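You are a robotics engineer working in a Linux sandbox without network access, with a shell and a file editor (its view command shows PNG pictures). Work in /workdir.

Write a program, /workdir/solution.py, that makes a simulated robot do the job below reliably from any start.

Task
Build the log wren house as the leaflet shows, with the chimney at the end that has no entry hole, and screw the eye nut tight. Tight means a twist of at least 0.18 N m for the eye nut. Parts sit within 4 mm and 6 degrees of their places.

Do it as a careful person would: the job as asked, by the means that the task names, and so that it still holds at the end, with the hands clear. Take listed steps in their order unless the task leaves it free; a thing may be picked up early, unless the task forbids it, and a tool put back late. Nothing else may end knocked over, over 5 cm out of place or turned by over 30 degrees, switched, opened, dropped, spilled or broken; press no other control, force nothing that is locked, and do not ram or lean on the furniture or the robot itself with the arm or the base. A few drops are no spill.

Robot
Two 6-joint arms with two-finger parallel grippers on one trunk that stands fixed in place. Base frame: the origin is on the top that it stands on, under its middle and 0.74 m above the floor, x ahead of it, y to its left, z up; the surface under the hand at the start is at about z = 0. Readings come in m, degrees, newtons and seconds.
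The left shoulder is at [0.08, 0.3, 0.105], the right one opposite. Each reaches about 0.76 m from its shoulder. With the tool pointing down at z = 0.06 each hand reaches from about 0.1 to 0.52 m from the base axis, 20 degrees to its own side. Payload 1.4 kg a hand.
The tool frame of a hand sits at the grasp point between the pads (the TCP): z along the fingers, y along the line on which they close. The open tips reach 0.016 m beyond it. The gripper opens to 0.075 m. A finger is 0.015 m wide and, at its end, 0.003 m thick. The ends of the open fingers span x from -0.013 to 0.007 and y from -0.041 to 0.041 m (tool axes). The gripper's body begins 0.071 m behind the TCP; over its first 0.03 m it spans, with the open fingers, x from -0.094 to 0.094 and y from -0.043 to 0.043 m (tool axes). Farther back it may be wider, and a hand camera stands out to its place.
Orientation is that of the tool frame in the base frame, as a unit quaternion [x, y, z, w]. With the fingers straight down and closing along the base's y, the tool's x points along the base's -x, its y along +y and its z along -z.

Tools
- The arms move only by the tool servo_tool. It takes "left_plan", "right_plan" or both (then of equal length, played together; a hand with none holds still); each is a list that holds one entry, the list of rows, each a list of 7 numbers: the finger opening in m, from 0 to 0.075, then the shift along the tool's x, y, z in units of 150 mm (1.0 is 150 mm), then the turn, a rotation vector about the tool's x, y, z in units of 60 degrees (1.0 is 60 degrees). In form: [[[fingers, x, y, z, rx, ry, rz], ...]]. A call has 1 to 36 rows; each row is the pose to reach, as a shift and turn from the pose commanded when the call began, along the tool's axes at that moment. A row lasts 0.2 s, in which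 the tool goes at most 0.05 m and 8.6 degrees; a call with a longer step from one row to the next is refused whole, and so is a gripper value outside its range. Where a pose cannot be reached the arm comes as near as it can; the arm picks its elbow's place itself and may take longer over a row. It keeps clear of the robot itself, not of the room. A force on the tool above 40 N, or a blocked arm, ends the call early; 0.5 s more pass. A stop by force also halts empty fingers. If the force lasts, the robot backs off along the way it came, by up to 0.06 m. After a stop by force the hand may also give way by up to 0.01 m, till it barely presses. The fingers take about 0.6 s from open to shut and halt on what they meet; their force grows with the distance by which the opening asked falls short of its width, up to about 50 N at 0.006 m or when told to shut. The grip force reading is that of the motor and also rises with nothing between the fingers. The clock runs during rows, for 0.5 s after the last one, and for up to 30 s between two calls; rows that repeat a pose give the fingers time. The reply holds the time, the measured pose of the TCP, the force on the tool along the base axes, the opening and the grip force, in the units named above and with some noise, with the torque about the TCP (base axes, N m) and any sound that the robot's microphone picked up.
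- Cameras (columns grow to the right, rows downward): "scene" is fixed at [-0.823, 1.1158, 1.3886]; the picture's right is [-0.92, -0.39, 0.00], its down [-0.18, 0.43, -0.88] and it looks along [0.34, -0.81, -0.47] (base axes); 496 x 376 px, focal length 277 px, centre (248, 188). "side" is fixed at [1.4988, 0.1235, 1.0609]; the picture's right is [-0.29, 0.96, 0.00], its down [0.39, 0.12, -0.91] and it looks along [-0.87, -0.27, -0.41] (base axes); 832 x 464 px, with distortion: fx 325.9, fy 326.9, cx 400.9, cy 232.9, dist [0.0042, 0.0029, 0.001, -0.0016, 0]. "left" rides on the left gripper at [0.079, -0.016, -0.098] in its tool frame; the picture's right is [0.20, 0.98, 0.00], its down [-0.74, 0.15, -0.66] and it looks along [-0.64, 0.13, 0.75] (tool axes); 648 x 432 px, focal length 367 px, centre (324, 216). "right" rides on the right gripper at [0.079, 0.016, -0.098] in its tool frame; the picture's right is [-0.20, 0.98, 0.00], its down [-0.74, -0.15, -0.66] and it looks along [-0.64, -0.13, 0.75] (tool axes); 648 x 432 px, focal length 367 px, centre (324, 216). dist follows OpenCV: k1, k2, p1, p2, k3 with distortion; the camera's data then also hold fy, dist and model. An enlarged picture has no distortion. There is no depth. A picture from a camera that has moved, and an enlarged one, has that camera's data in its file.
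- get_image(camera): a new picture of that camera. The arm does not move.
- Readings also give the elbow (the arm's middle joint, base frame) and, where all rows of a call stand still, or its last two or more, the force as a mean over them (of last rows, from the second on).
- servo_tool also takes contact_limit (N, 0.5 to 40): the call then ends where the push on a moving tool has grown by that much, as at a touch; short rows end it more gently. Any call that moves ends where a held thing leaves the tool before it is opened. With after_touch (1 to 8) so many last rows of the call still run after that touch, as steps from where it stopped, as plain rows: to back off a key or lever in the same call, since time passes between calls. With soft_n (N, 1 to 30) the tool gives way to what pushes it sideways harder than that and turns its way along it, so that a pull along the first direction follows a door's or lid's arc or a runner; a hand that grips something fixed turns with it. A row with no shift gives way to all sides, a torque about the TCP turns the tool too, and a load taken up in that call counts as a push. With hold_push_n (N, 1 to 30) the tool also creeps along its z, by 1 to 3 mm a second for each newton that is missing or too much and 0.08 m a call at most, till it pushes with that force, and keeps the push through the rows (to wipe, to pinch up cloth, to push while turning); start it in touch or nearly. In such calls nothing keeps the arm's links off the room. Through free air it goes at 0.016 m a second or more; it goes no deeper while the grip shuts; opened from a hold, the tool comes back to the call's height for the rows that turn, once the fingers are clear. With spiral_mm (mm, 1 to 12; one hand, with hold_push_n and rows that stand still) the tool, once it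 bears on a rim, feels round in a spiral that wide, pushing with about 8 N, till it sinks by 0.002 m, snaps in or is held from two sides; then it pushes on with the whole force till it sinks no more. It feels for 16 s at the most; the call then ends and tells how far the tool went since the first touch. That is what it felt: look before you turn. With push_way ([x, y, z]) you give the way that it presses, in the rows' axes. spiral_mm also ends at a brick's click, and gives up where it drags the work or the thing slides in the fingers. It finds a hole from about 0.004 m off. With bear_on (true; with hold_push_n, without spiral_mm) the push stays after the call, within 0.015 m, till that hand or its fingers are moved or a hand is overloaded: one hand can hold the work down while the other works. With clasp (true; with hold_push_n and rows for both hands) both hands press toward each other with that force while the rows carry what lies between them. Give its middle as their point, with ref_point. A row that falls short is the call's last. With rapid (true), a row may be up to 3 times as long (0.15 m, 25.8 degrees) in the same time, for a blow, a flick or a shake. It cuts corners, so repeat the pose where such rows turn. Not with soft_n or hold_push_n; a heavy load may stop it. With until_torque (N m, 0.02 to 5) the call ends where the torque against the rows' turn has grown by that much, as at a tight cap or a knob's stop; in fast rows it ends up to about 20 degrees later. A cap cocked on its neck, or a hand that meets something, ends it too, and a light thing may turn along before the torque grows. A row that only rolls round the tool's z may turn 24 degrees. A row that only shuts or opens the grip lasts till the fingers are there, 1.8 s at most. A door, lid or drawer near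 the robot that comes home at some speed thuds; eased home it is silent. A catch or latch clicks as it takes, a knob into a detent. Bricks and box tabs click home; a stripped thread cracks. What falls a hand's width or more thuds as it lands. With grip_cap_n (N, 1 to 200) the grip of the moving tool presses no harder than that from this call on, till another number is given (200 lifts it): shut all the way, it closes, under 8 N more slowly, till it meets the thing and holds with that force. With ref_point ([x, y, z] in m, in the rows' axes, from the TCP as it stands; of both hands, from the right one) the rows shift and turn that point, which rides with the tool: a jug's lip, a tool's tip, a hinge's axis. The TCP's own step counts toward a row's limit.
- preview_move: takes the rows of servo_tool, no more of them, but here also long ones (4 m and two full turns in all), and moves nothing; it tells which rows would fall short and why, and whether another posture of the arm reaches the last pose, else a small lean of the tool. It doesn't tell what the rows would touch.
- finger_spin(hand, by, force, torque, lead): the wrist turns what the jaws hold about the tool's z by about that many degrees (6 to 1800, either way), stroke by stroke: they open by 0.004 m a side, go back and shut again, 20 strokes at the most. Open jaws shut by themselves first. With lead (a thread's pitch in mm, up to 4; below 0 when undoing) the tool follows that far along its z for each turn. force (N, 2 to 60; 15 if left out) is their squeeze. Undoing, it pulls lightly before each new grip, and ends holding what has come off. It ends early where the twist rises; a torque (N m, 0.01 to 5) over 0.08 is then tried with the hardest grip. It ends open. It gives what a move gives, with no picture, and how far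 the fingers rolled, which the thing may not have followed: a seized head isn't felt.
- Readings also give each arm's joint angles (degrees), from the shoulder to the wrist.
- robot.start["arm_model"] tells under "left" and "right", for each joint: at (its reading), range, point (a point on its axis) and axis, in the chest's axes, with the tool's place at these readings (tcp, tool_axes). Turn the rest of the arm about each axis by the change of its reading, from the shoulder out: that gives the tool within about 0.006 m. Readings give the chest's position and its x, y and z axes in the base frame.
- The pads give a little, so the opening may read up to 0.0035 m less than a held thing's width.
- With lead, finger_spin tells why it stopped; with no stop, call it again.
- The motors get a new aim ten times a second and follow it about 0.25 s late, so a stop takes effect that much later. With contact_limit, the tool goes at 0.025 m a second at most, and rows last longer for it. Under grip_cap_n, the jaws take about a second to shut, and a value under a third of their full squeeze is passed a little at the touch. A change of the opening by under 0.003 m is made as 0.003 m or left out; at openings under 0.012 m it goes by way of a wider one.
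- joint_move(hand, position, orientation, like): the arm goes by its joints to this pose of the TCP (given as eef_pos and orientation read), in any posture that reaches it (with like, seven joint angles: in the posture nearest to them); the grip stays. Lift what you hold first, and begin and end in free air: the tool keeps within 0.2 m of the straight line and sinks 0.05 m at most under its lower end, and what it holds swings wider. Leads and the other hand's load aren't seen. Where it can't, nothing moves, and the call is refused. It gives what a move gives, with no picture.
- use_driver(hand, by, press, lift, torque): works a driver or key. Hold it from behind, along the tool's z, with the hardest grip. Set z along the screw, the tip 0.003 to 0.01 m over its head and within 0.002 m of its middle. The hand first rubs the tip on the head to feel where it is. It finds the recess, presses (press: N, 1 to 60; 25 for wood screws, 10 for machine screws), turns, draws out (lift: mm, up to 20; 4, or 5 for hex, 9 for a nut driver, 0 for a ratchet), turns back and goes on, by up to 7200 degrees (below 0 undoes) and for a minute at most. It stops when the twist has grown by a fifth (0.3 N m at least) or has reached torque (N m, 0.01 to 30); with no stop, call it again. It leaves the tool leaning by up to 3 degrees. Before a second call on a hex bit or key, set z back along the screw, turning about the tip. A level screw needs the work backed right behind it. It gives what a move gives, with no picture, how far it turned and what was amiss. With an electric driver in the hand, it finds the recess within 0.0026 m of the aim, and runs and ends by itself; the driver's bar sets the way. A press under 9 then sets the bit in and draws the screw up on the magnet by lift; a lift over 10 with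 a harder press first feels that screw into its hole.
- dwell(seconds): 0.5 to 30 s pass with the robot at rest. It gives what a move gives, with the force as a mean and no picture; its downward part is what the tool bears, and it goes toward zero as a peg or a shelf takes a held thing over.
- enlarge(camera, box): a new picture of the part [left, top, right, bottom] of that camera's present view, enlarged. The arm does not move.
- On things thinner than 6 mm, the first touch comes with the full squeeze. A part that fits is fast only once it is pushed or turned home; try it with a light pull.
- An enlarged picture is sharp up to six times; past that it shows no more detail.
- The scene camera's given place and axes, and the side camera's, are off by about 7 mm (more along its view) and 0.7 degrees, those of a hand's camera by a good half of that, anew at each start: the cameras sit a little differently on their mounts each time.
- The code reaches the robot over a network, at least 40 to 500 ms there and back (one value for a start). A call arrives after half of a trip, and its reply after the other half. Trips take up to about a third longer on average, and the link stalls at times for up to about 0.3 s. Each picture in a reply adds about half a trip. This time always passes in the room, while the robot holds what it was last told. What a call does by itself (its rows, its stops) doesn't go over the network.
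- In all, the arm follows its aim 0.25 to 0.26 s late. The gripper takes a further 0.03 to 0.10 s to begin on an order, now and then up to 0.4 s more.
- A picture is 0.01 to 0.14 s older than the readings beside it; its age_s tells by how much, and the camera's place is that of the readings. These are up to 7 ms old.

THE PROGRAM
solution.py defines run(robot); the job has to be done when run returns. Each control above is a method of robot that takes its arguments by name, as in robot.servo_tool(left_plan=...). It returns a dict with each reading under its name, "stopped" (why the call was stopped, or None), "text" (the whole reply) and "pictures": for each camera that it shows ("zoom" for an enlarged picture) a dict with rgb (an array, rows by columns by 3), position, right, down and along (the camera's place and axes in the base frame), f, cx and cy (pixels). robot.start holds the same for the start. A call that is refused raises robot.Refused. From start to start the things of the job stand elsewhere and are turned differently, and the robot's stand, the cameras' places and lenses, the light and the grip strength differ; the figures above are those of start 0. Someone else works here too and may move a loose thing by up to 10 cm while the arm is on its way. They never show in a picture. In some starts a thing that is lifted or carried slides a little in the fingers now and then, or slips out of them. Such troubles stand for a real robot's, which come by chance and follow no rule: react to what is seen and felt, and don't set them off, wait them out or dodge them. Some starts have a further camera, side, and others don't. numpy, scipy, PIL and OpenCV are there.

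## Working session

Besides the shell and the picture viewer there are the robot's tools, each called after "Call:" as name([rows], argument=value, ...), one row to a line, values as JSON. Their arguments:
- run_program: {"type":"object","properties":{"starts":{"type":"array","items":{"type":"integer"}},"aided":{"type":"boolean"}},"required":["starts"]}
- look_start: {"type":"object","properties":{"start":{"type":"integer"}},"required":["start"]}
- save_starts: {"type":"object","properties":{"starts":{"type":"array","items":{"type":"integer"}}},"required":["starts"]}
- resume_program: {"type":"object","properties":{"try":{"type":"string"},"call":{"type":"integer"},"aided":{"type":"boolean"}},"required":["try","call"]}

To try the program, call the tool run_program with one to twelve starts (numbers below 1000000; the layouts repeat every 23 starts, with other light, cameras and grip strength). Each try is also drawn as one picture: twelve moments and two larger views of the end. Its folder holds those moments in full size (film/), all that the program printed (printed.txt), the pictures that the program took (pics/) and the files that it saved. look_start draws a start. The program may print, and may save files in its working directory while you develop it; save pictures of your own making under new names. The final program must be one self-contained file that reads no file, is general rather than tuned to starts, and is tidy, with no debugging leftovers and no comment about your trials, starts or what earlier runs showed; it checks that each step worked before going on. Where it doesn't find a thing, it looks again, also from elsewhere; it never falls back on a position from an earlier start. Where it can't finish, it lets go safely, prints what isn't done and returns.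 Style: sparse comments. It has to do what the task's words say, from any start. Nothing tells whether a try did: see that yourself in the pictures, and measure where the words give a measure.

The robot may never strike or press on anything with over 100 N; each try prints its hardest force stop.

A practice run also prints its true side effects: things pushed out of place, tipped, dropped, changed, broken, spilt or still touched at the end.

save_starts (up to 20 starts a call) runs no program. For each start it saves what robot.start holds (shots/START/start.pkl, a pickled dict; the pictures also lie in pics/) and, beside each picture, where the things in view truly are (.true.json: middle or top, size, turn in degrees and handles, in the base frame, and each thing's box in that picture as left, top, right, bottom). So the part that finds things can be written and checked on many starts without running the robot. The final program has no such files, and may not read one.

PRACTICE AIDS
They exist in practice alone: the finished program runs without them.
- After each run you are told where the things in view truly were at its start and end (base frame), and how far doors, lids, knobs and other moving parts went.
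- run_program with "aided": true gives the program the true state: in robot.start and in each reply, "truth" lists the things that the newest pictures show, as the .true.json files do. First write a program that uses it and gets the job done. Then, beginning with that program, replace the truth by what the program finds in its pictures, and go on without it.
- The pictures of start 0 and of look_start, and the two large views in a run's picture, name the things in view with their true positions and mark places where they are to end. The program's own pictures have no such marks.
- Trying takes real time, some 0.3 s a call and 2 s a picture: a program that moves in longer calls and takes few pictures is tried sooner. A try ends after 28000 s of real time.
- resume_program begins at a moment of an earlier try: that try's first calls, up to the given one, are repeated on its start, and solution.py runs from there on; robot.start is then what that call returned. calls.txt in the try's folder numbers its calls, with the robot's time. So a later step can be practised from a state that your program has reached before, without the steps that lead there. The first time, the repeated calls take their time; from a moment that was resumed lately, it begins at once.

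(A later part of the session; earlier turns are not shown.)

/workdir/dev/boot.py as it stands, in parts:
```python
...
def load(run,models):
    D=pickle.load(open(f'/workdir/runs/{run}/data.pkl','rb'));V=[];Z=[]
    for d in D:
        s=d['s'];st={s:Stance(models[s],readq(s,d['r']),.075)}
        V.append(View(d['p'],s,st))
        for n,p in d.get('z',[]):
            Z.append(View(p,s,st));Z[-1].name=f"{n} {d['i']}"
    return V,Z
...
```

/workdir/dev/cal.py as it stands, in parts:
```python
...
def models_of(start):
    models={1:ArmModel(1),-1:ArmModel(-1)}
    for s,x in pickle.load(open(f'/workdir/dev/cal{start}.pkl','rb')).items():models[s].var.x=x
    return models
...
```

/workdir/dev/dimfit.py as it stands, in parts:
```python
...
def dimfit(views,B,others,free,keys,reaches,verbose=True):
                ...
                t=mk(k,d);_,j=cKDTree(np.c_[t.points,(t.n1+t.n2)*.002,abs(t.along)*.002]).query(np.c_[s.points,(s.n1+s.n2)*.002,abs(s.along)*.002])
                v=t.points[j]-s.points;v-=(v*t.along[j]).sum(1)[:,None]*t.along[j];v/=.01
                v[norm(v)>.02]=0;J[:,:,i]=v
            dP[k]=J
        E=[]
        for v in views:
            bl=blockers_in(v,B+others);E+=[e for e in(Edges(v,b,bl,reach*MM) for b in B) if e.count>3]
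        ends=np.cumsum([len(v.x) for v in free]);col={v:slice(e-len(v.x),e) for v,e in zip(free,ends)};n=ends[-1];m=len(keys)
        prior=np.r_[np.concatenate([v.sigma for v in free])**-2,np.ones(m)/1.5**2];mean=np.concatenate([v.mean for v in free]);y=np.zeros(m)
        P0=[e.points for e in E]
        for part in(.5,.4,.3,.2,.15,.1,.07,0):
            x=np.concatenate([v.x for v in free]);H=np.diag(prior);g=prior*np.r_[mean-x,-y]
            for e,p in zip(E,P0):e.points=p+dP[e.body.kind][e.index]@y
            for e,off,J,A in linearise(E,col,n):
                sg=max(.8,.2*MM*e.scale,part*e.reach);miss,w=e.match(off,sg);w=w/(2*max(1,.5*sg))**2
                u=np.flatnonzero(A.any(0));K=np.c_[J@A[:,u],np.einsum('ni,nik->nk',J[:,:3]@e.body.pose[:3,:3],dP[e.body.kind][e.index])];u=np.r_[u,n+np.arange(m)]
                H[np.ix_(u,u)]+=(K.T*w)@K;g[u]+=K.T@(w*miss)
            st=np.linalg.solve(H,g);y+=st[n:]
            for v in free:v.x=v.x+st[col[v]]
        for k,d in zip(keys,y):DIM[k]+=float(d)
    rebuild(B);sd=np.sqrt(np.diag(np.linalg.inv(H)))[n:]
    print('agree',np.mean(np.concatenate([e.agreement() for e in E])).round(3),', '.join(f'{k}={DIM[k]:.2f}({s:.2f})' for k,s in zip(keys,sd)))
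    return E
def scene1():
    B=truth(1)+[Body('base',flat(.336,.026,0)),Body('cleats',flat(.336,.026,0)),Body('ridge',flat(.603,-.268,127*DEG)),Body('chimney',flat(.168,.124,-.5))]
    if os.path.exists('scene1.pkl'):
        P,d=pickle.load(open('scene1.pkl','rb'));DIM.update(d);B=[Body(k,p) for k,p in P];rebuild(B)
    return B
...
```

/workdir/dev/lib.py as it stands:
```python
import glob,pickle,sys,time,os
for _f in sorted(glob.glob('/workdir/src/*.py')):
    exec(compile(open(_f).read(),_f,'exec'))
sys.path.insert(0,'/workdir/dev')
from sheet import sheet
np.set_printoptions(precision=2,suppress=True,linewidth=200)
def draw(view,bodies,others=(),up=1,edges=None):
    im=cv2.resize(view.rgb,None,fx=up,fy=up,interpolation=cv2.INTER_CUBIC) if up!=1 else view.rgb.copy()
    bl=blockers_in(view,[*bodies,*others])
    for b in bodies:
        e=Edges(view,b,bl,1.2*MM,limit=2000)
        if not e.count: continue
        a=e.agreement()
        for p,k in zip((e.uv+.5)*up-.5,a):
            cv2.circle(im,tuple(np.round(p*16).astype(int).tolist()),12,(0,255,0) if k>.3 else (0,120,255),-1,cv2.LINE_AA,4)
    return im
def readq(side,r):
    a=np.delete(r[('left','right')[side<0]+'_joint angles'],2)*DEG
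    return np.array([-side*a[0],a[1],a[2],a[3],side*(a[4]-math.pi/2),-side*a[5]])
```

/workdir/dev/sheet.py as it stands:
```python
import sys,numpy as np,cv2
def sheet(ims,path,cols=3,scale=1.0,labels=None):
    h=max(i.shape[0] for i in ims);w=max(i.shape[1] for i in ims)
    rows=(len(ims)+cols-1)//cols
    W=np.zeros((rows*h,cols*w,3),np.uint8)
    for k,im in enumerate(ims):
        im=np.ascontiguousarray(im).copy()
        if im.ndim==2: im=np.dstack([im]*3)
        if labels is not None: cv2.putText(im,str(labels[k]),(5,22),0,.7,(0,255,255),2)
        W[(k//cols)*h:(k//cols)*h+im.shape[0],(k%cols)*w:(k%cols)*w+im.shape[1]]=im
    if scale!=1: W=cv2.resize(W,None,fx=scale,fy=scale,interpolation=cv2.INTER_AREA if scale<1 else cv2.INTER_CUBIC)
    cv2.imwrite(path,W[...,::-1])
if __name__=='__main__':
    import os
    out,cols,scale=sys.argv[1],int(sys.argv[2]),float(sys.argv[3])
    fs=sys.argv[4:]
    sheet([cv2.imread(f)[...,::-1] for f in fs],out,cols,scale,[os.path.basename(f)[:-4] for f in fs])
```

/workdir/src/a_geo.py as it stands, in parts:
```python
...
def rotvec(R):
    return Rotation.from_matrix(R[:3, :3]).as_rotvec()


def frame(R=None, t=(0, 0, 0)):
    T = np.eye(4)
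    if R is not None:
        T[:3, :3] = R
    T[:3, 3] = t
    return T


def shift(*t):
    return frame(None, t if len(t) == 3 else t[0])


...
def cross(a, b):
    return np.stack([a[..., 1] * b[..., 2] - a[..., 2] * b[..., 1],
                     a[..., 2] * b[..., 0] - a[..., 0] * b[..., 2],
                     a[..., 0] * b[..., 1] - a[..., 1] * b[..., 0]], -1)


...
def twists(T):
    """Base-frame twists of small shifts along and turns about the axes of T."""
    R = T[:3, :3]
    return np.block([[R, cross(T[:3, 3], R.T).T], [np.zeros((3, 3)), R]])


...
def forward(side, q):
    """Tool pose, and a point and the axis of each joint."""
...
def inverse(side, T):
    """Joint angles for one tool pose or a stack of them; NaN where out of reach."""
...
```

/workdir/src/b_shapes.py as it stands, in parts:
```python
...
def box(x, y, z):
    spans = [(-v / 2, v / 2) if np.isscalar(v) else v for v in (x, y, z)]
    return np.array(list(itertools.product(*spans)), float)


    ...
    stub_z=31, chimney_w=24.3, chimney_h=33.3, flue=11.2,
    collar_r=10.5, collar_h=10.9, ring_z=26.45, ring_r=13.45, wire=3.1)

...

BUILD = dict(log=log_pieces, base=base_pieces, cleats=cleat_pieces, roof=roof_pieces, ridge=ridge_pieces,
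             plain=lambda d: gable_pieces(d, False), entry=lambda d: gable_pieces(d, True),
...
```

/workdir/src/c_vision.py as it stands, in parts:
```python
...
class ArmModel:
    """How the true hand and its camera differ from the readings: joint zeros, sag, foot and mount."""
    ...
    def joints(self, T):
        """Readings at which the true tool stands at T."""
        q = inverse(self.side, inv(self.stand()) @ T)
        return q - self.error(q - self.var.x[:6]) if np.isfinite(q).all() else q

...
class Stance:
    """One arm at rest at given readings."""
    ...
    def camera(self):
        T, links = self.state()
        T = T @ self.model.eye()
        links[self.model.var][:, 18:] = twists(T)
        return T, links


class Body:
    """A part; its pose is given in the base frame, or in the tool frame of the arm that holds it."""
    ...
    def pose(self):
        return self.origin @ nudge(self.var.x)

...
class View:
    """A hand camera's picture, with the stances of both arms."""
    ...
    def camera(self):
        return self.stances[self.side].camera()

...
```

View /workdir/v/a.png

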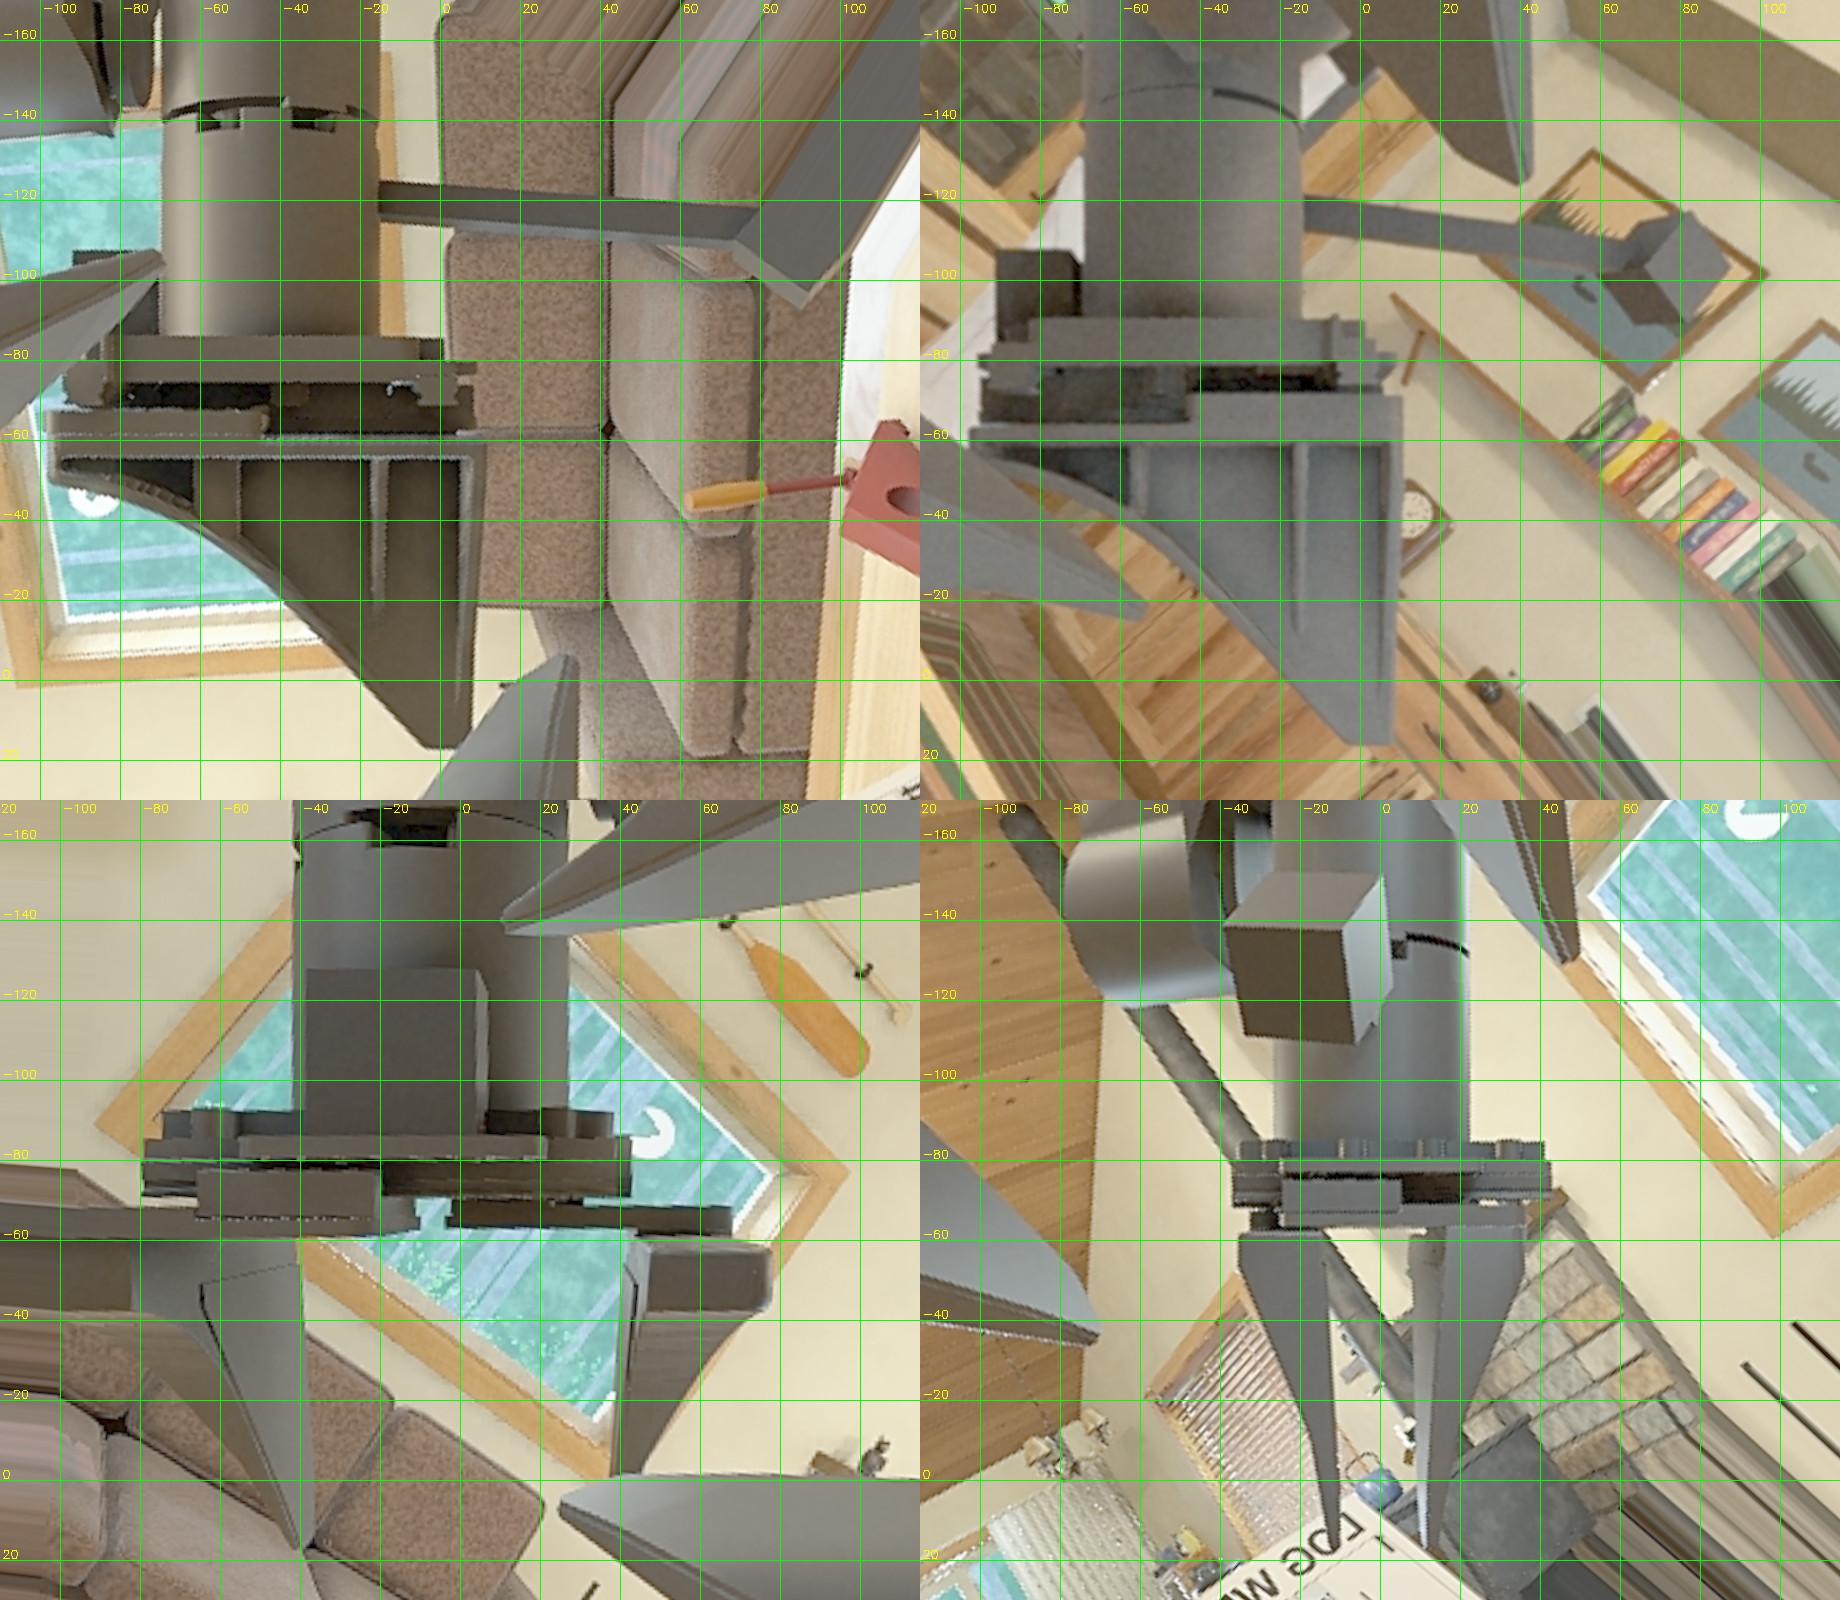

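```bash
cd /workdir; python3 - <<'E'
s=open('src/b_shapes.py').read()
s=s.replace('''ring_r=13.45, wire=3.1)''','''ring_r=13.45, wire=3.1,
    fz0=16, fz1=-12, fz2=-36, fz3=-50, fx0=7.5, fx4=8.5, fb0=-4, fb1=-29, fb2=-52, fi0=0, fi4=2.5,
    fo0=2.5, fo1=7.5, fo2=18, fo3=24)''')
s=s.replace('''BUILD = dict(''','''def finger_pieces(d, side):
    def section(z, back, outer):
        t = (d["fz0"] - z) / 78
        front, inner = d["fx0"] + t * (d["fx4"] - d["fx0"]), d["fi0"] + t * (d["fi4"] - d["fi0"])
        return box((back, front), (side * inner, side * outer), (z, z))
    levels = [section(d["fz0"], d["fb0"], d["fo0"]), section(d["fz1"], d["fb1"], d["fo1"]),
              section(d["fz2"], d["fb2"], d["fo2"]), section(d["fz3"], -94, d["fo3"]), section(-62, -94, d["fo3"])]
    return [np.r_[a, b] for a, b in zip(levels, levels[1:])], []


BUILD = dict(finger1=lambda d: finger_pieces(d, 1), finger2=lambda d: finger_pieces(d, -1),
             ''')
open('src/b_shapes.py','w').write(s)
s=open('dev/dimfit.py').read()
s=s.replace("e.body.pose[:3,:3],dP","e.body.state(e.view.stances)[0][:3,:3],dP")
s=s.replace("prior=np.r_[np.concatenate([v.sigma for v in free])**-2,np.ones(m)/1.5**2]","prior=block_diag(*[v.info for v in free],np.eye(m)/1.5**2)").replace("H=np.diag(prior);g=prior*np.r_","H=prior.copy();g=prior@np.r_")
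s=s.replace("DIM.update(d);","")
open('dev/dimfit.py','w').write(s)
E
cd dev; cat > t9.py <<'E'
from cal import *
import dimfit as DF
from dimfit import dimfit
H={1:'left',-1:'right'}
class Finger(Body):
    def __init__(s,holder,side):Body.__init__(s,'finger1' if side>0 else 'finger2',np.eye(4),holder);s.side=side
    def state(s,st):
        T,l=st[s.holder].state();return T@shift(0,s.side*st[s.holder].opening/2,0),l
M=models_of(1);O,G=pickle.load(open('/workdir/runs/008_start1/grip.pkl','rb'))
def stances(M,r):return {s:Stance(M[s],readq(s,r),r[H[s]+'_grip_width']) for s in(1,-1)}
V=[View(o['p'],o['s'],stances(M,o['r'])) for o in O]+[View(o['z'],o['s'],stances(M,o['r'])) for o in O]
MM_=[M]
for st in(2,6):
    m=models_of(st);MM_.append(m);D=pickle.load(open(f'/workdir/runs/005_start{st}/data.pkl','rb'))
    V+=[View(d['p'],d['s'],stances(m,d['r'])) for d in D[3::8]];del D
def within(self,uv,margin=2):
    p=(uv-self.centre)*366.9/self.f+[323.5,215.5]
    return ((uv>margin)&(uv<self.size-1-margin)).all(-1)&(p[...,1]<335)
View.within=within
F=[Finger(h,s) for h in(1,-1) for s in(1,-1)]
free=[]
for m in MM_:
  for a in m.values():
    # keep the calibration; the roll zero and the mount may trade against each other
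    st=[Stance(a,inverse(a.side,frame(rot(EZ*y)@rot(EY*p)@rot(EX*r)@DOWN,(.35,.2*a.side,.1))),0) for y in(-1,0,1) for p in(-.6,0) for r in(-.4,.4)]
    Lp=np.diag((a.SPREAD*a.UNITS)**-2.);Lp[:18,:18]=np.diag((a.UNITS[:18]*.001)**-2.);Lp[5,5]=(3*DEG)**-2
    a.var.mean=a.var.x.copy();a.var.info=np.diag((a.SPREAD*a.UNITS)**-2.)
    for s in st:
        if not np.isfinite(s.q).all():continue
        C,l=s.camera();J=np.linalg.inv(twists(C))@l[a.var]/np.r_[[1.5*MM]*3,[.2*DEG]*3][:,None];a.var.info+=J.T@J
    a.var.info[:18,:18]+=np.diag(np.r_[[1e10]*5,0,[1e10]*12]);free.append(a.var)
keys='fz0 fz1 fz2 fz3 fx0 fx4 fb0 fb1 fb2 fi0 fi4 fo0 fo1 fo2 fo3'.split()
E=dimfit(V,F,[],free,keys,(5,4,3,2,1.5,1,.7))
for v in free:print(((v.x-v.mean)/ArmModel.UNITS)[[5,18,19,20,21,22,23]],(v.x/ArmModel.UNITS)[18:])
pickle.dump({s:m.var.x for s,m in M.items()},open('cal1f.pkl','wb'))
sheet([draw(V[i],F) for i in(0,3,9,14,17,23,29,38,50)],'/workdir/v/a.png',3)
E
OMP_NUM_THREADS=1 python3 t9.py
```

```text
agree 0.827 fz0=13.77(0.14), fz1=-12.51(0.21), fz2=-38.04(1.16), fz3=-54.65(0.18), fx0=6.26(0.19), fx4=6.60(0.19), fb0=-4.43(0.24), fb1=-30.35(0.30), fb2=-49.81(0.94), fi0=-0.41(0.03), fi4=3.64(0.05), fo0=2.93(0.04), fo1=7.50(0.06), fo2=18.08(0.48), fo3=24.97(0.07)
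[ 0.14 -0.24  0.35 -0.85 -0.05  0.07 -0.12] [-6.49  1.9  -2.89 -0.07 -0.06 -0.13]
[-0.07  0.13  0.24 -0.59 -0.05 -0.04  0.06] [-1.03  1.89 -6.49  0.23  0.04  0.1 ]
[-0.02  0.17  0.52 -0.1   0.02 -0.04 -0.02] [-0.4   0.19 -2.47 -0.03 -0.04 -0.01]
[ 0.07 -0.24 -0.11  0.05  0.03  0.06 -0.04] [-2.44 -4.65 -1.97  0.06  0.14  0.07]
[-0.26  0.66  0.4  -0.01  0.01 -0.2   0.16] [ 0.78  2.04 -2.77  0.16  0.03  0.31]
[ 0.16 -0.42  0.14 -0.03  0.03  0.11 -0.11] [-1.13  1.38  6.34  0.3   0.07 -0.16]
```

View /workdir/v/a.png

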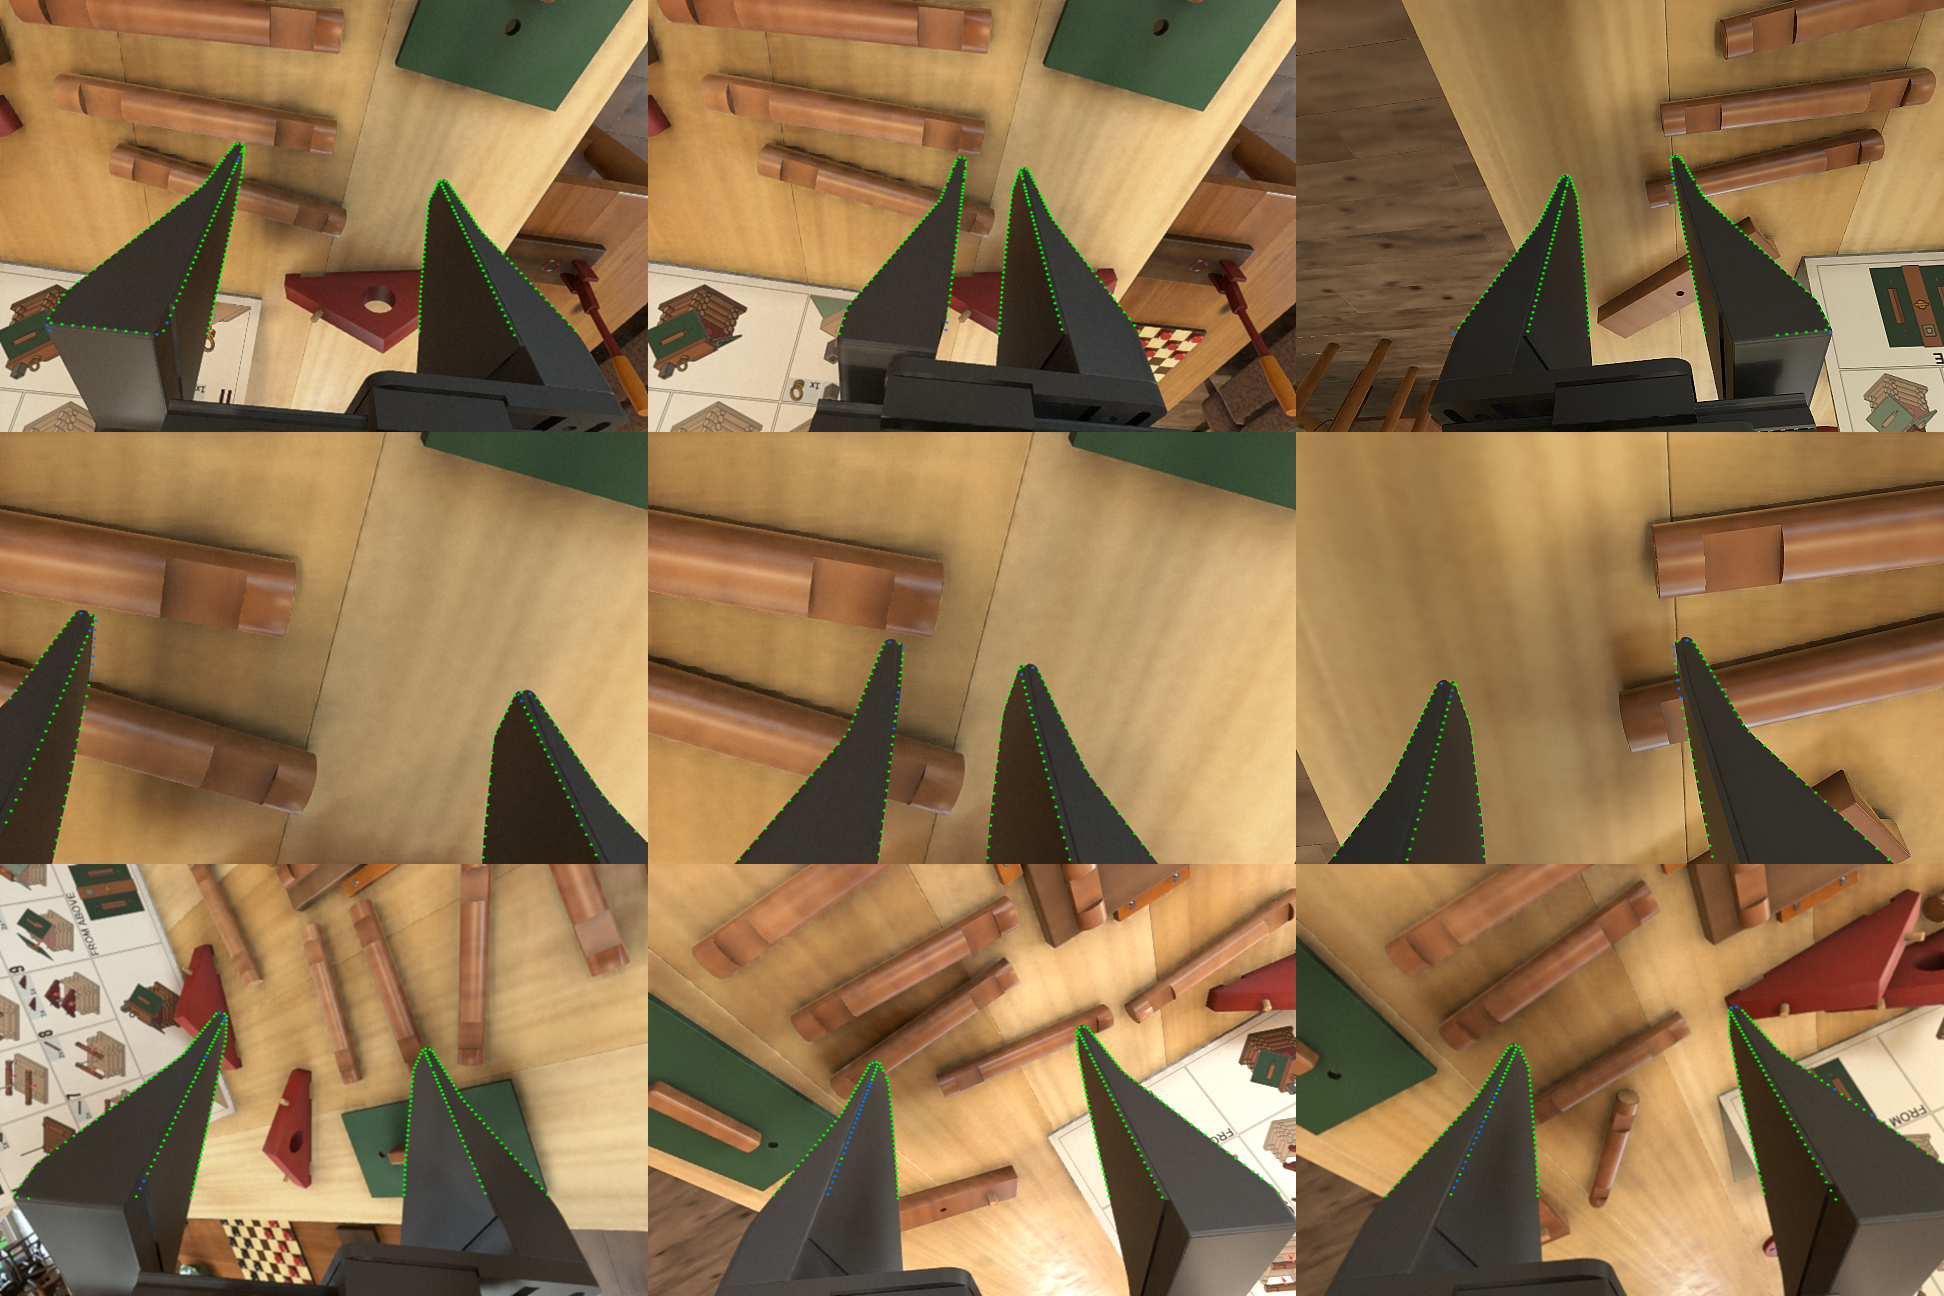

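```bash
cd /workdir; python3 - <<'E'
s=open('src/b_shapes.py').read()
a=s.index('    fz0=16');b=s.index('fo3=24)')+7
s=s[:a]+'''    fz0=14, fz1=-12.4, fz2=-38, fz3=-54.6, fx0=6.3, fx4=6.6, fb0=-4.3, fb1=-30.3, fb2=-50, fi0=-0.4, fi4=3.6,
    fo0=2.9, fo1=7.5, fo2=18.1, fo3=25)'''+s[b:]
open('src/b_shapes.py','w').write(s)
E
cd dev; cat > t10.py <<'E'
from lib import *
J=pickle.load(open('/workdir/runs/008_start1/joints.pkl','rb'))
def fuse(s,r):
    h=('left','right')[s<0];q0=readq(s,r);T,p,a=forward(s,q0)
    A=np.r_[np.eye(6)/(.03*DEG),cross(a,T[:3,3]-p).T/(.05*MM),a.T/(.035*DEG)]
    b=np.r_[np.zeros(6),(r[h+'_eef_pos']-T[:3,3])/(.05*MM),rotvec(Rotation.from_quat(r[h+'_orientation']).as_matrix()@T[:3,:3].T)/(.035*DEG)]
    return q0+np.linalg.lstsq(A,b,rcond=None)[0]
C=np.array([j[0] for j in J])/DEG;Q1=np.array([fuse(1,j[1]) for j in J])/DEG;Q=np.array([fuse(1,j[2]) for j in J])/DEG
im=np.full((900,1800,3),255,np.uint8)
for j in range(6):
    ox,oy=(j%2)*900,(j//2)*300+150
    for y in np.arange(-3,3.1,.5):cv2.line(im,(ox,int(oy-y*45)),(ox+880,int(oy-y*45)),(220,220,220))
    for A,c in((C,(0,0,0)),(Q1,(0,160,255)),(Q,(255,0,0))):
        cv2.polylines(im,[np.c_[ox+np.arange(len(A))*6,oy-(A[:,j]-C[0,j])*45].astype(np.int32)],False,c,1,cv2.LINE_AA)
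sheet([im],'/workdir/v/a.png',1)
dq=np.diff(Q,axis=0);e=(Q-C)[1:]
for j in range(6):
    up=dq[:,j]>.08;dn=dq[:,j]<-.08;print(j,'up',e[up,j].mean().round(3),e[up,j].std().round(3),'down',e[dn,j].mean().round(3),e[dn,j].std().round(3),'late',(Q-Q1)[:,j].std().round(3))
E
python3 t10.py
```

```text
0 up -0.012 0.116 down 0.034 0.097 late 0.048
1 up -0.04 0.188 down 0.159 0.132 late 0.056
2 up 0.074 0.171 down 0.016 0.158 late 0.075
3 up -0.456 0.211 down 0.308 0.198 late 0.093
4 up -0.403 0.146 down 0.383 0.222 late 0.087
5 up -0.439 0.241 down 0.474 0.206 late 0.072
```

View /workdir/v/a.png

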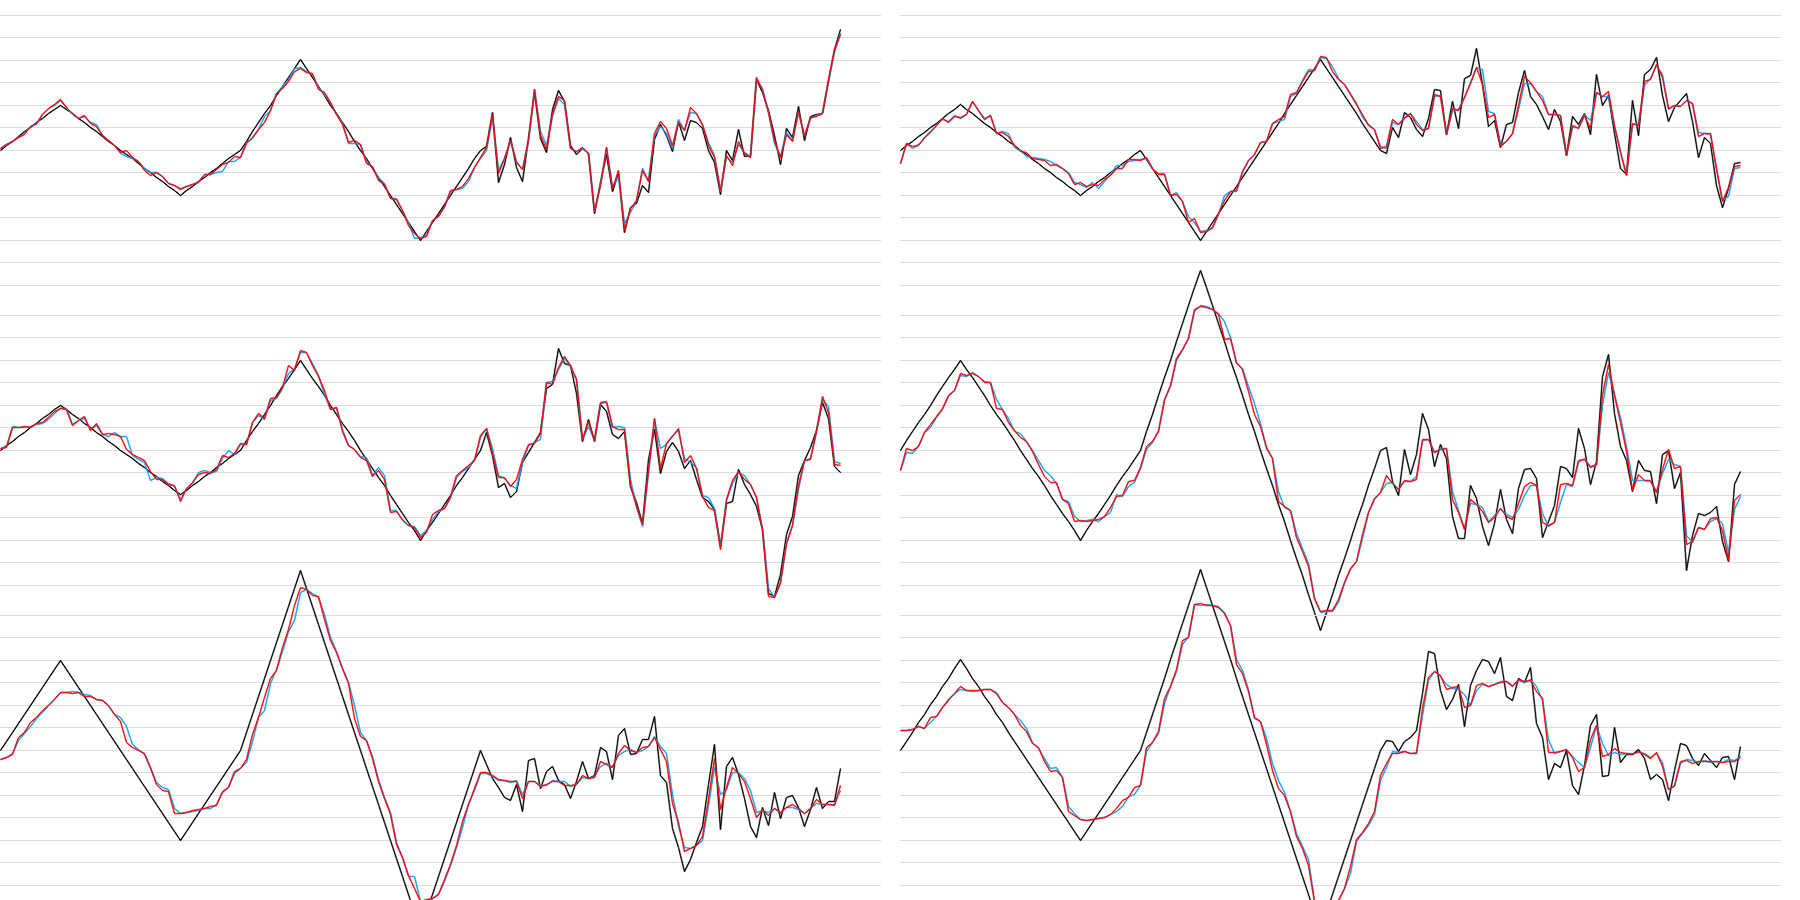

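```bash
cd /workdir/dev; cat >> t10.py <<'E'
e=Q-C;dc=np.diff(C,axis=0)
for j in range(6):
    for sl in(slice(0,40),slice(40,80),slice(80,140)):
        A=np.c_[e[:-1,j],dc[:,j],np.sign(dc[:,j]),np.ones(len(dc))][sl];y=e[1:,j][sl];x=np.linalg.lstsq(A,y,rcond=None)[0];print(j,x,(y-A@x).std().round(3),y.std().round(3),end=' | ')
    print()
print(np.corrcoef(e[1:80].T))
E=np.array([(forward(1,q*DEG)[0]-forward(1,c*DEG)[0])[:3,3] for q,c in zip(Q,C)])*1e3;print(E.std(0),E[:30].T)
E
python3 t10.py | tail -22; cat ../runs/007_start1/log.txt | cut -c1-150 | sed -n 1,42p
```

```text
0 up -0.012 0.116 down 0.034 0.097 late 0.048
1 up -0.04 0.188 down 0.159 0.132 late 0.056
2 up 0.074 0.171 down 0.016 0.158 late 0.075
3 up -0.456 0.211 down 0.308 0.198 late 0.093
4 up -0.403 0.146 down 0.383 0.222 late 0.087
5 up -0.439 0.241 down 0.474 0.206 late 0.072
0 [ 0.5  -0.   -0.01  0.01] 0.062 0.072 | 0 [ 0.09 -0.01 -0.04 -0.05] 0.085 0.096 | 0 [ 0.4  -0.03 -0.02  0.03] 0.102 0.118 | 
1 [ 0.31 -0.01 -0.08  0.02] 0.1 0.151 | 1 [-0.   -0.01 -0.04  0.11] 0.097 0.108 | 1 [ 0.27 -0.23 -0.05  0.02] 0.134 0.234 | 
2 [ 0.32 -0.   -0.    0.04] 0.112 0.118 | 2 [0.27 0.01 0.04 0.02] 0.162 0.175 | 2 [ 0.22 -0.04 -0.02  0.04] 0.158 0.169 | 
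3 [ 0.54 -0.03 -0.15 -0.01] 0.114 0.337 | 3 [ 0.53 -0.09 -0.22 -0.06] 0.171 0.523 | 3 [ 0.47 -0.3  -0.06 -0.04] 0.152 0.336 | 
4 [ 0.79 -0.02 -0.12 -0.  ] 0.108 0.463 | 4 [ 0.53 -0.08 -0.2   0.01] 0.111 0.477 | 4 [ 0.53 -0.4  -0.05 -0.  ] 0.104 0.307 | 
5 [ 0.78 -0.03 -0.14 -0.02] 0.108 0.469 | 5 [ 0.46 -0.1  -0.25 -0.03] 0.182 0.543 | 5 [ 0.58 -0.54 -0.01  0.01] 0.148 0.366 | 
[[ 1.   -0.1  -0.11  0.39  0.21  0.41]
 [-0.1   1.   -0.39  0.22  0.23  0.21]
 [-0.11 -0.39  1.   -0.36 -0.05 -0.14]
 [ 0.39  0.22 -0.36  1.    0.88  0.9 ]
 [ 0.21  0.23 -0.05  0.88  1.    0.9 ]
 [ 0.41  0.21 -0.14  0.9   0.9   1.  ]]
[1.04 2.06 0.86] [[ 1.4   0.31 -0.43  0.6   0.29  1.03  0.91  1.47  1.14  1.16  0.56 -0.17  0.09 -0.98 -1.28 -0.94 -0.24 -0.38 -0.4  -0.86 -1.31 -0.95 -0.84 -0.38 -0.32 -0.27 -0.38 -0.05 -0.45 -0.22]
 [-1.   -1.1  -1.43 -1.56 -2.06 -1.96 -2.59 -2.48 -2.39 -2.74 -2.53 -1.82 -1.41 -0.    1.67  2.02  2.33  2.44  2.76  2.97  2.99  2.86  2.64  3.05  2.8   2.23  2.96  3.01  3.1   2.44]
 [ 1.   -0.15 -0.72 -0.23 -0.17 -0.02 -0.05 -0.03  0.79  0.38  1.15  0.4  -0.28 -0.4  -0.5  -0.53 -0.41 -0.33 -0.89 -0.79 -0.88 -0.39 -0.28 -0.85 -1.37 -0.75 -0.93 -1.58 -1.41 -1.15]]
jm 2.5 [-1.7 -0.7  0.1] [-0.2  0.6 -0.5]
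jm 3.8 [-1.7 -0.7  0. ] [-0.2  0.6 -0.5]
jm 5.1 [-1.7 -0.6  0. ] [-0.2  0.6 -0.5]
jm 6.5 [-1.8 -0.6  0. ] [-0.2  0.6 -0.5]
[0, 0, -30] [-6.   1.8  2.5] [ 0.   1.3 -0.5] | [-3.1 -0.4  0.7] [-0.2  0.3 -0.6] | [-3.2 -0.3  0.7] [-0.2  0.3 -0.6] [ 1.5 -0.3  1.2]
[1, 0, 0] [-3.8 -0.2  0.1] [-0.1  0.5 -0.5] | [-3.3 -0.1  0.6] [-0.2  0.3 -0.5] | [-3.2 -0.2  0.6] [-0.2  0.3 -0.5] [-3.2  1.7 -1. ]
[1, 0, 0] [-3.5 -0.2  0.2] [-0.1  0.3 -0.3] | [-3.3 -0.1 -0.2] [-0.1  0.5 -0.3] | [-3.1 -0.2 -0.2] [-0.1  0.3 -0.3] [-3.4  1.4 -0.8]
[1, 0, 0] [-2.2 -0.4  0.3] [-0.2  0.3 -0.2] | [-2.1 -0.4  0.3] [-0.2  0.3 -0.2] | [-2.  -0.5  0.4] [-0.2  0.3 -0.2] [-3.4  1.6 -1. ]
[1, 0, 0] [-2.4 -0.2 -0.2] [-0.2  0.3 -0.1] | [-2.2 -0.3 -0.1] [-0.2  0.3 -0.1] | [-2.1 -0.3 -0.1] [-0.2  0.3 -0.1] [-3.5  1.  -0.9]
[-1, 0, 0] [-1.1 -0.5  0.4] [-0.2  0.2 -0.1] | [-1.  -0.5  0.4] [-0.2  0.2 -0.1] | [-1.  -0.4  0.4] [-0.2  0.2 -0.1] [-0.2  0.   0.8]
[-1, 0, 0] [-0.5 -0.5  0.4] [-0.2  0.2 -0.2] | [-0.6 -0.5  0.4] [-0.2  0.2 -0.2] | [-0.5 -0.5  0.5] [-0.2  0.2 -0.2] [ 2.6 -1.2  0.7]
[-1, 0, 0] [-0.3 -0.4  0.1] [-0.1  0.3 -0.2] | [-0.4 -0.4  0.1] [-0.1  0.3 -0.2] | [-0.4 -0.4  0. ] [-0.1  0.3 -0.2] [ 3.2 -1.6  0.3]
[-1, 0, 0] [-0.2 -1.  -0.3] [-0.1  0.5 -0.3] | [-0.3 -1.  -0.3] [-0.1  0.5 -0.3] | [-0.4 -0.9 -0.3] [-0.1  0.5 -0.3] [ 3.7 -1.   0.6]
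[0, 1, 0] [-2.  -0.6 -0.7] [ 0.   0.5 -0.2] | [-2.1 -0.5 -0.8] [ 0.   0.5 -0.2] | [-2.2 -0.5 -0.8] [ 0.   0.5 -0.2] [ 3.5 -1.4  0.7]
[0, 1, 0] [-2.2 -1.5 -0.8] [ 0.   0.5 -0.2] | [-2.2 -1.4 -0.8] [ 0.   0.5 -0.2] | [-2.3 -1.4 -0.7] [ 0.   0.5 -0.2] [ 2.7 -1.1  0.1]
[0, 1, 0] [-1.8 -1.  -0.7] [0.  0.6 0. ] | [-1.8 -1.  -0.7] [0.  0.6 0. ] | [-1.9 -0.9 -0.7] [0.  0.6 0. ] [ 3.3 -2.1  0.7]
[0, -1, 0] [-1.9 -0.9 -0.5] [ 0.   0.5 -0.1] | [-1.7 -1.  -0.4] [ 0.   0.5 -0.1] | [-1.6 -1.  -0.3] [ 0.   0.3 -0.1] [-0.9  0.4 -1.4]
[0, -1, 0] [-1.5  0.  -0.3] [ 0.   0.3 -0.1] | [-1.5 -0.1 -0.2] [ 0.   0.3 -0.1] | [-1.4 -0.1 -0.1] [-0.1  0.3 -0.1] [-0.4  0.  -0.8]
[0, -1, 0] [-1.9 -0.2 -0.4] [-0.1  0.3 -0.3] | [-1.9 -0.2 -0.3] [-0.1  0.3 -0.3] | [-1.8 -0.3 -0.3] [-0.1  0.3 -0.3] [ 0.1  0.5 -0.1]
[0, 0, 1] [-2.  -0.3 -1.1] [-0.1  0.3 -0.3] | [-1.9 -0.3 -1. ] [-0.1  0.3 -0.3] | [-1.8 -0.4 -0.9] [-0.1  0.3 -0.3] [ 0.4  0.4 -1. ]
[0, 0, 1] [-0.3 -0.7 -0.4] [-0.2  0.  -0.3] | [-0.2 -0.7 -0.3] [-0.2  0.  -0.3] | [-0.1 -0.8 -0.2] [-0.2  0.  -0.3] [-1.9  1.1 -1.3]
[0, 0, 1] [ 0.  -0.6 -1. ] [-0.2  0.  -0.3] | [ 0.  -0.7 -1. ] [-0.2  0.  -0.3] | [ 0.5 -0.7 -0.7] [-0.2 -0.1 -0.2] [-1.7  0.9 -1.6]
[0, 0, -1] [ 0.7 -0.6  0.2] [-0.2 -0.1 -0.2] | [ 0.7 -0.6  0.2] [-0.2 -0.1 -0.2] | [ 0.8 -0.7  0.2] [-0.2 -0.1 -0.2] [-1.2  0.6 -0.4]
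[0, 0, -1] [-0.1 -0.6  0.5] [-0.2  0.  -0.3] | [-0.1 -0.6  0.4] [-0.2  0.  -0.3] | [-0.2 -0.6  0.4] [-0.2  0.1 -0.3] [ 1.5 -0.5  0.8]
[0, 0, -1] [-0.6 -0.9  1. ] [-0.2  0.1 -0.3] | [-0.6 -0.9  1. ] [-0.1  0.1 -0.3] | [-0.6 -1.   0.5] [-0.1  0.1 -0.3] [-1.1  0.9  0.8]
[3, 0, 0] [-1.5 -0.3  0.2] [-0.1  0.2 -0.1] | [-0.9 -0.6  0.4] [-0.1  0.1 -0.1] | [-0.7 -0.7  0.5] [-0.1  0.1 -0.1] [-3.2  1.3 -1. ]
[-3, 0, 0] [-0.2 -0.4  0. ] [-0.1  0.3 -0.2] | [-0.3 -0.4  0. ] [ 0.   0.3 -0.2] | [-0.4 -0.3  0. ] [ 0.   0.3 -0.2] [ 3.2 -1.4  0.8]
[0, 3, 0] [-0.2 -1.4 -0.5] [0.  0.3 0.1] | [-0.3 -1.3 -0.5] [0.  0.3 0.1] | [-0.3 -1.3 -0.5] [0.  0.3 0.1] [ 3.  -1.9  0.6]
[0, -3, 0] [-1.   0.3 -0.5] [ 0.   0.5 -0.2] | [-1.1  0.3 -0.5] [ 0.   0.5 -0.2] | [-1.1  0.3 -0.5] [ 0.   0.5 -0.2] [ 1.1 -0.1 -0. ]
[0, 0, 3] [ 0.8 -0.4 -1.6] [-0.1  0.  -0.1] | [ 0.9 -0.5 -1.5] [-0.2  0.  -0.1] | [ 1.  -0.5 -1.4] [-0.2  0.  -0.1] [-0.9  0.6 -1.4]
[0, 0, -3] [-0.7  0.  -0.3] [ 0.   0.3 -0.2] | [-0.7  0.1 -0.4] [ 0.   0.3 -0.2] | [-0.8  0.1 -0.4] [ 0.   0.3 -0.2] [ 2.1 -0.8  0.9]
[10, 0, 0] [-0.8 -1.  -0.1] [-0.2 -0.1  0.3] | [-0.3 -1.2  0. ] [-0.2 -0.1  0.3] | [-0.3 -1.3  0. ] [-0.2 -0.1  0.3] [-3.5  1.2 -1.1]
[-10, 0, 0] [-0.6  0.1 -0.6] [ 0.   0.5 -0.2] | [-1.   0.1 -0.8] [ 0.1  0.5 -0.2] | [-1.1  0.2 -0.8] [ 0.1  0.5 -0.2] [ 3.7 -1.1  0.6]
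[0, 10, 0] [-1.6 -0.9 -1. ] [0.1 0.5 0.6] | [-1.5 -0.7 -1.1] [0.1 0.5 0.5] | [-1.6 -0.6 -1.2] [0.1 0.5 0.5] [ 3.3 -2.   0.6]
[0, -10, 0] [-2.1  0.5  0. ] [-0.1  0.1 -0.6] | [-2.   0.3  0. ] [-0.1  0.1 -0.3] | [-1.9  0.2  0.1] [-0.1  0.1 -0.3] [-3.   1.9 -1. ]
[0, 0, 10] [ 1.1 -1.9 -0.7] [-0.3 -0.5 -0.5] | [ 0.2 -1.3 -0.3] [-0.2 -0.2 -0.3] | [ 0.3 -1.4 -0.2] [-0.2 -0.2 -0.3] [-1.8  1.3 -1.5]
[0, 0, -10] [-2.8  0.3  2.2] [ 0.1  0.5 -0.5] | [-2.1  0.   1.9] [ 0.   0.2 -0.5] | [-2.1  0.   1.8] [ 0.   0.2 -0.3] [-0.4  0.5  1.4]
[0, 0, 0] [-2.2  0.   1.8] [ 0.   0.2 -0.3] | [-2.2  0.1  1.7] [ 0.   0.3 -0.3] | [-2.3  0.1  1.6] [ 0.   0.3 -0.3] [-0.5  0.5  0.9]
[0, 0, 0] [-2.3  0.1  1.6] [ 0.   0.3 -0.3] | [-2.3  0.1  1.5] [ 0.   0.3 -0.3] | [-2.3  0.1  1.5] [ 0.   0.3 -0.3] [-0.6  0.4  0.6]
up [ 0.7 -1.2 -1. ] [-0.1  0.  -0.3]
down [-1.6  0.3  0.9] [ 0.2  0.6 -0.3] [3.9, -2.9, 1.3]
down [-1.8 -0.1  0.9] [ 0.1  0.5 -0.3] [3.0, -2.1, 0.9]
```

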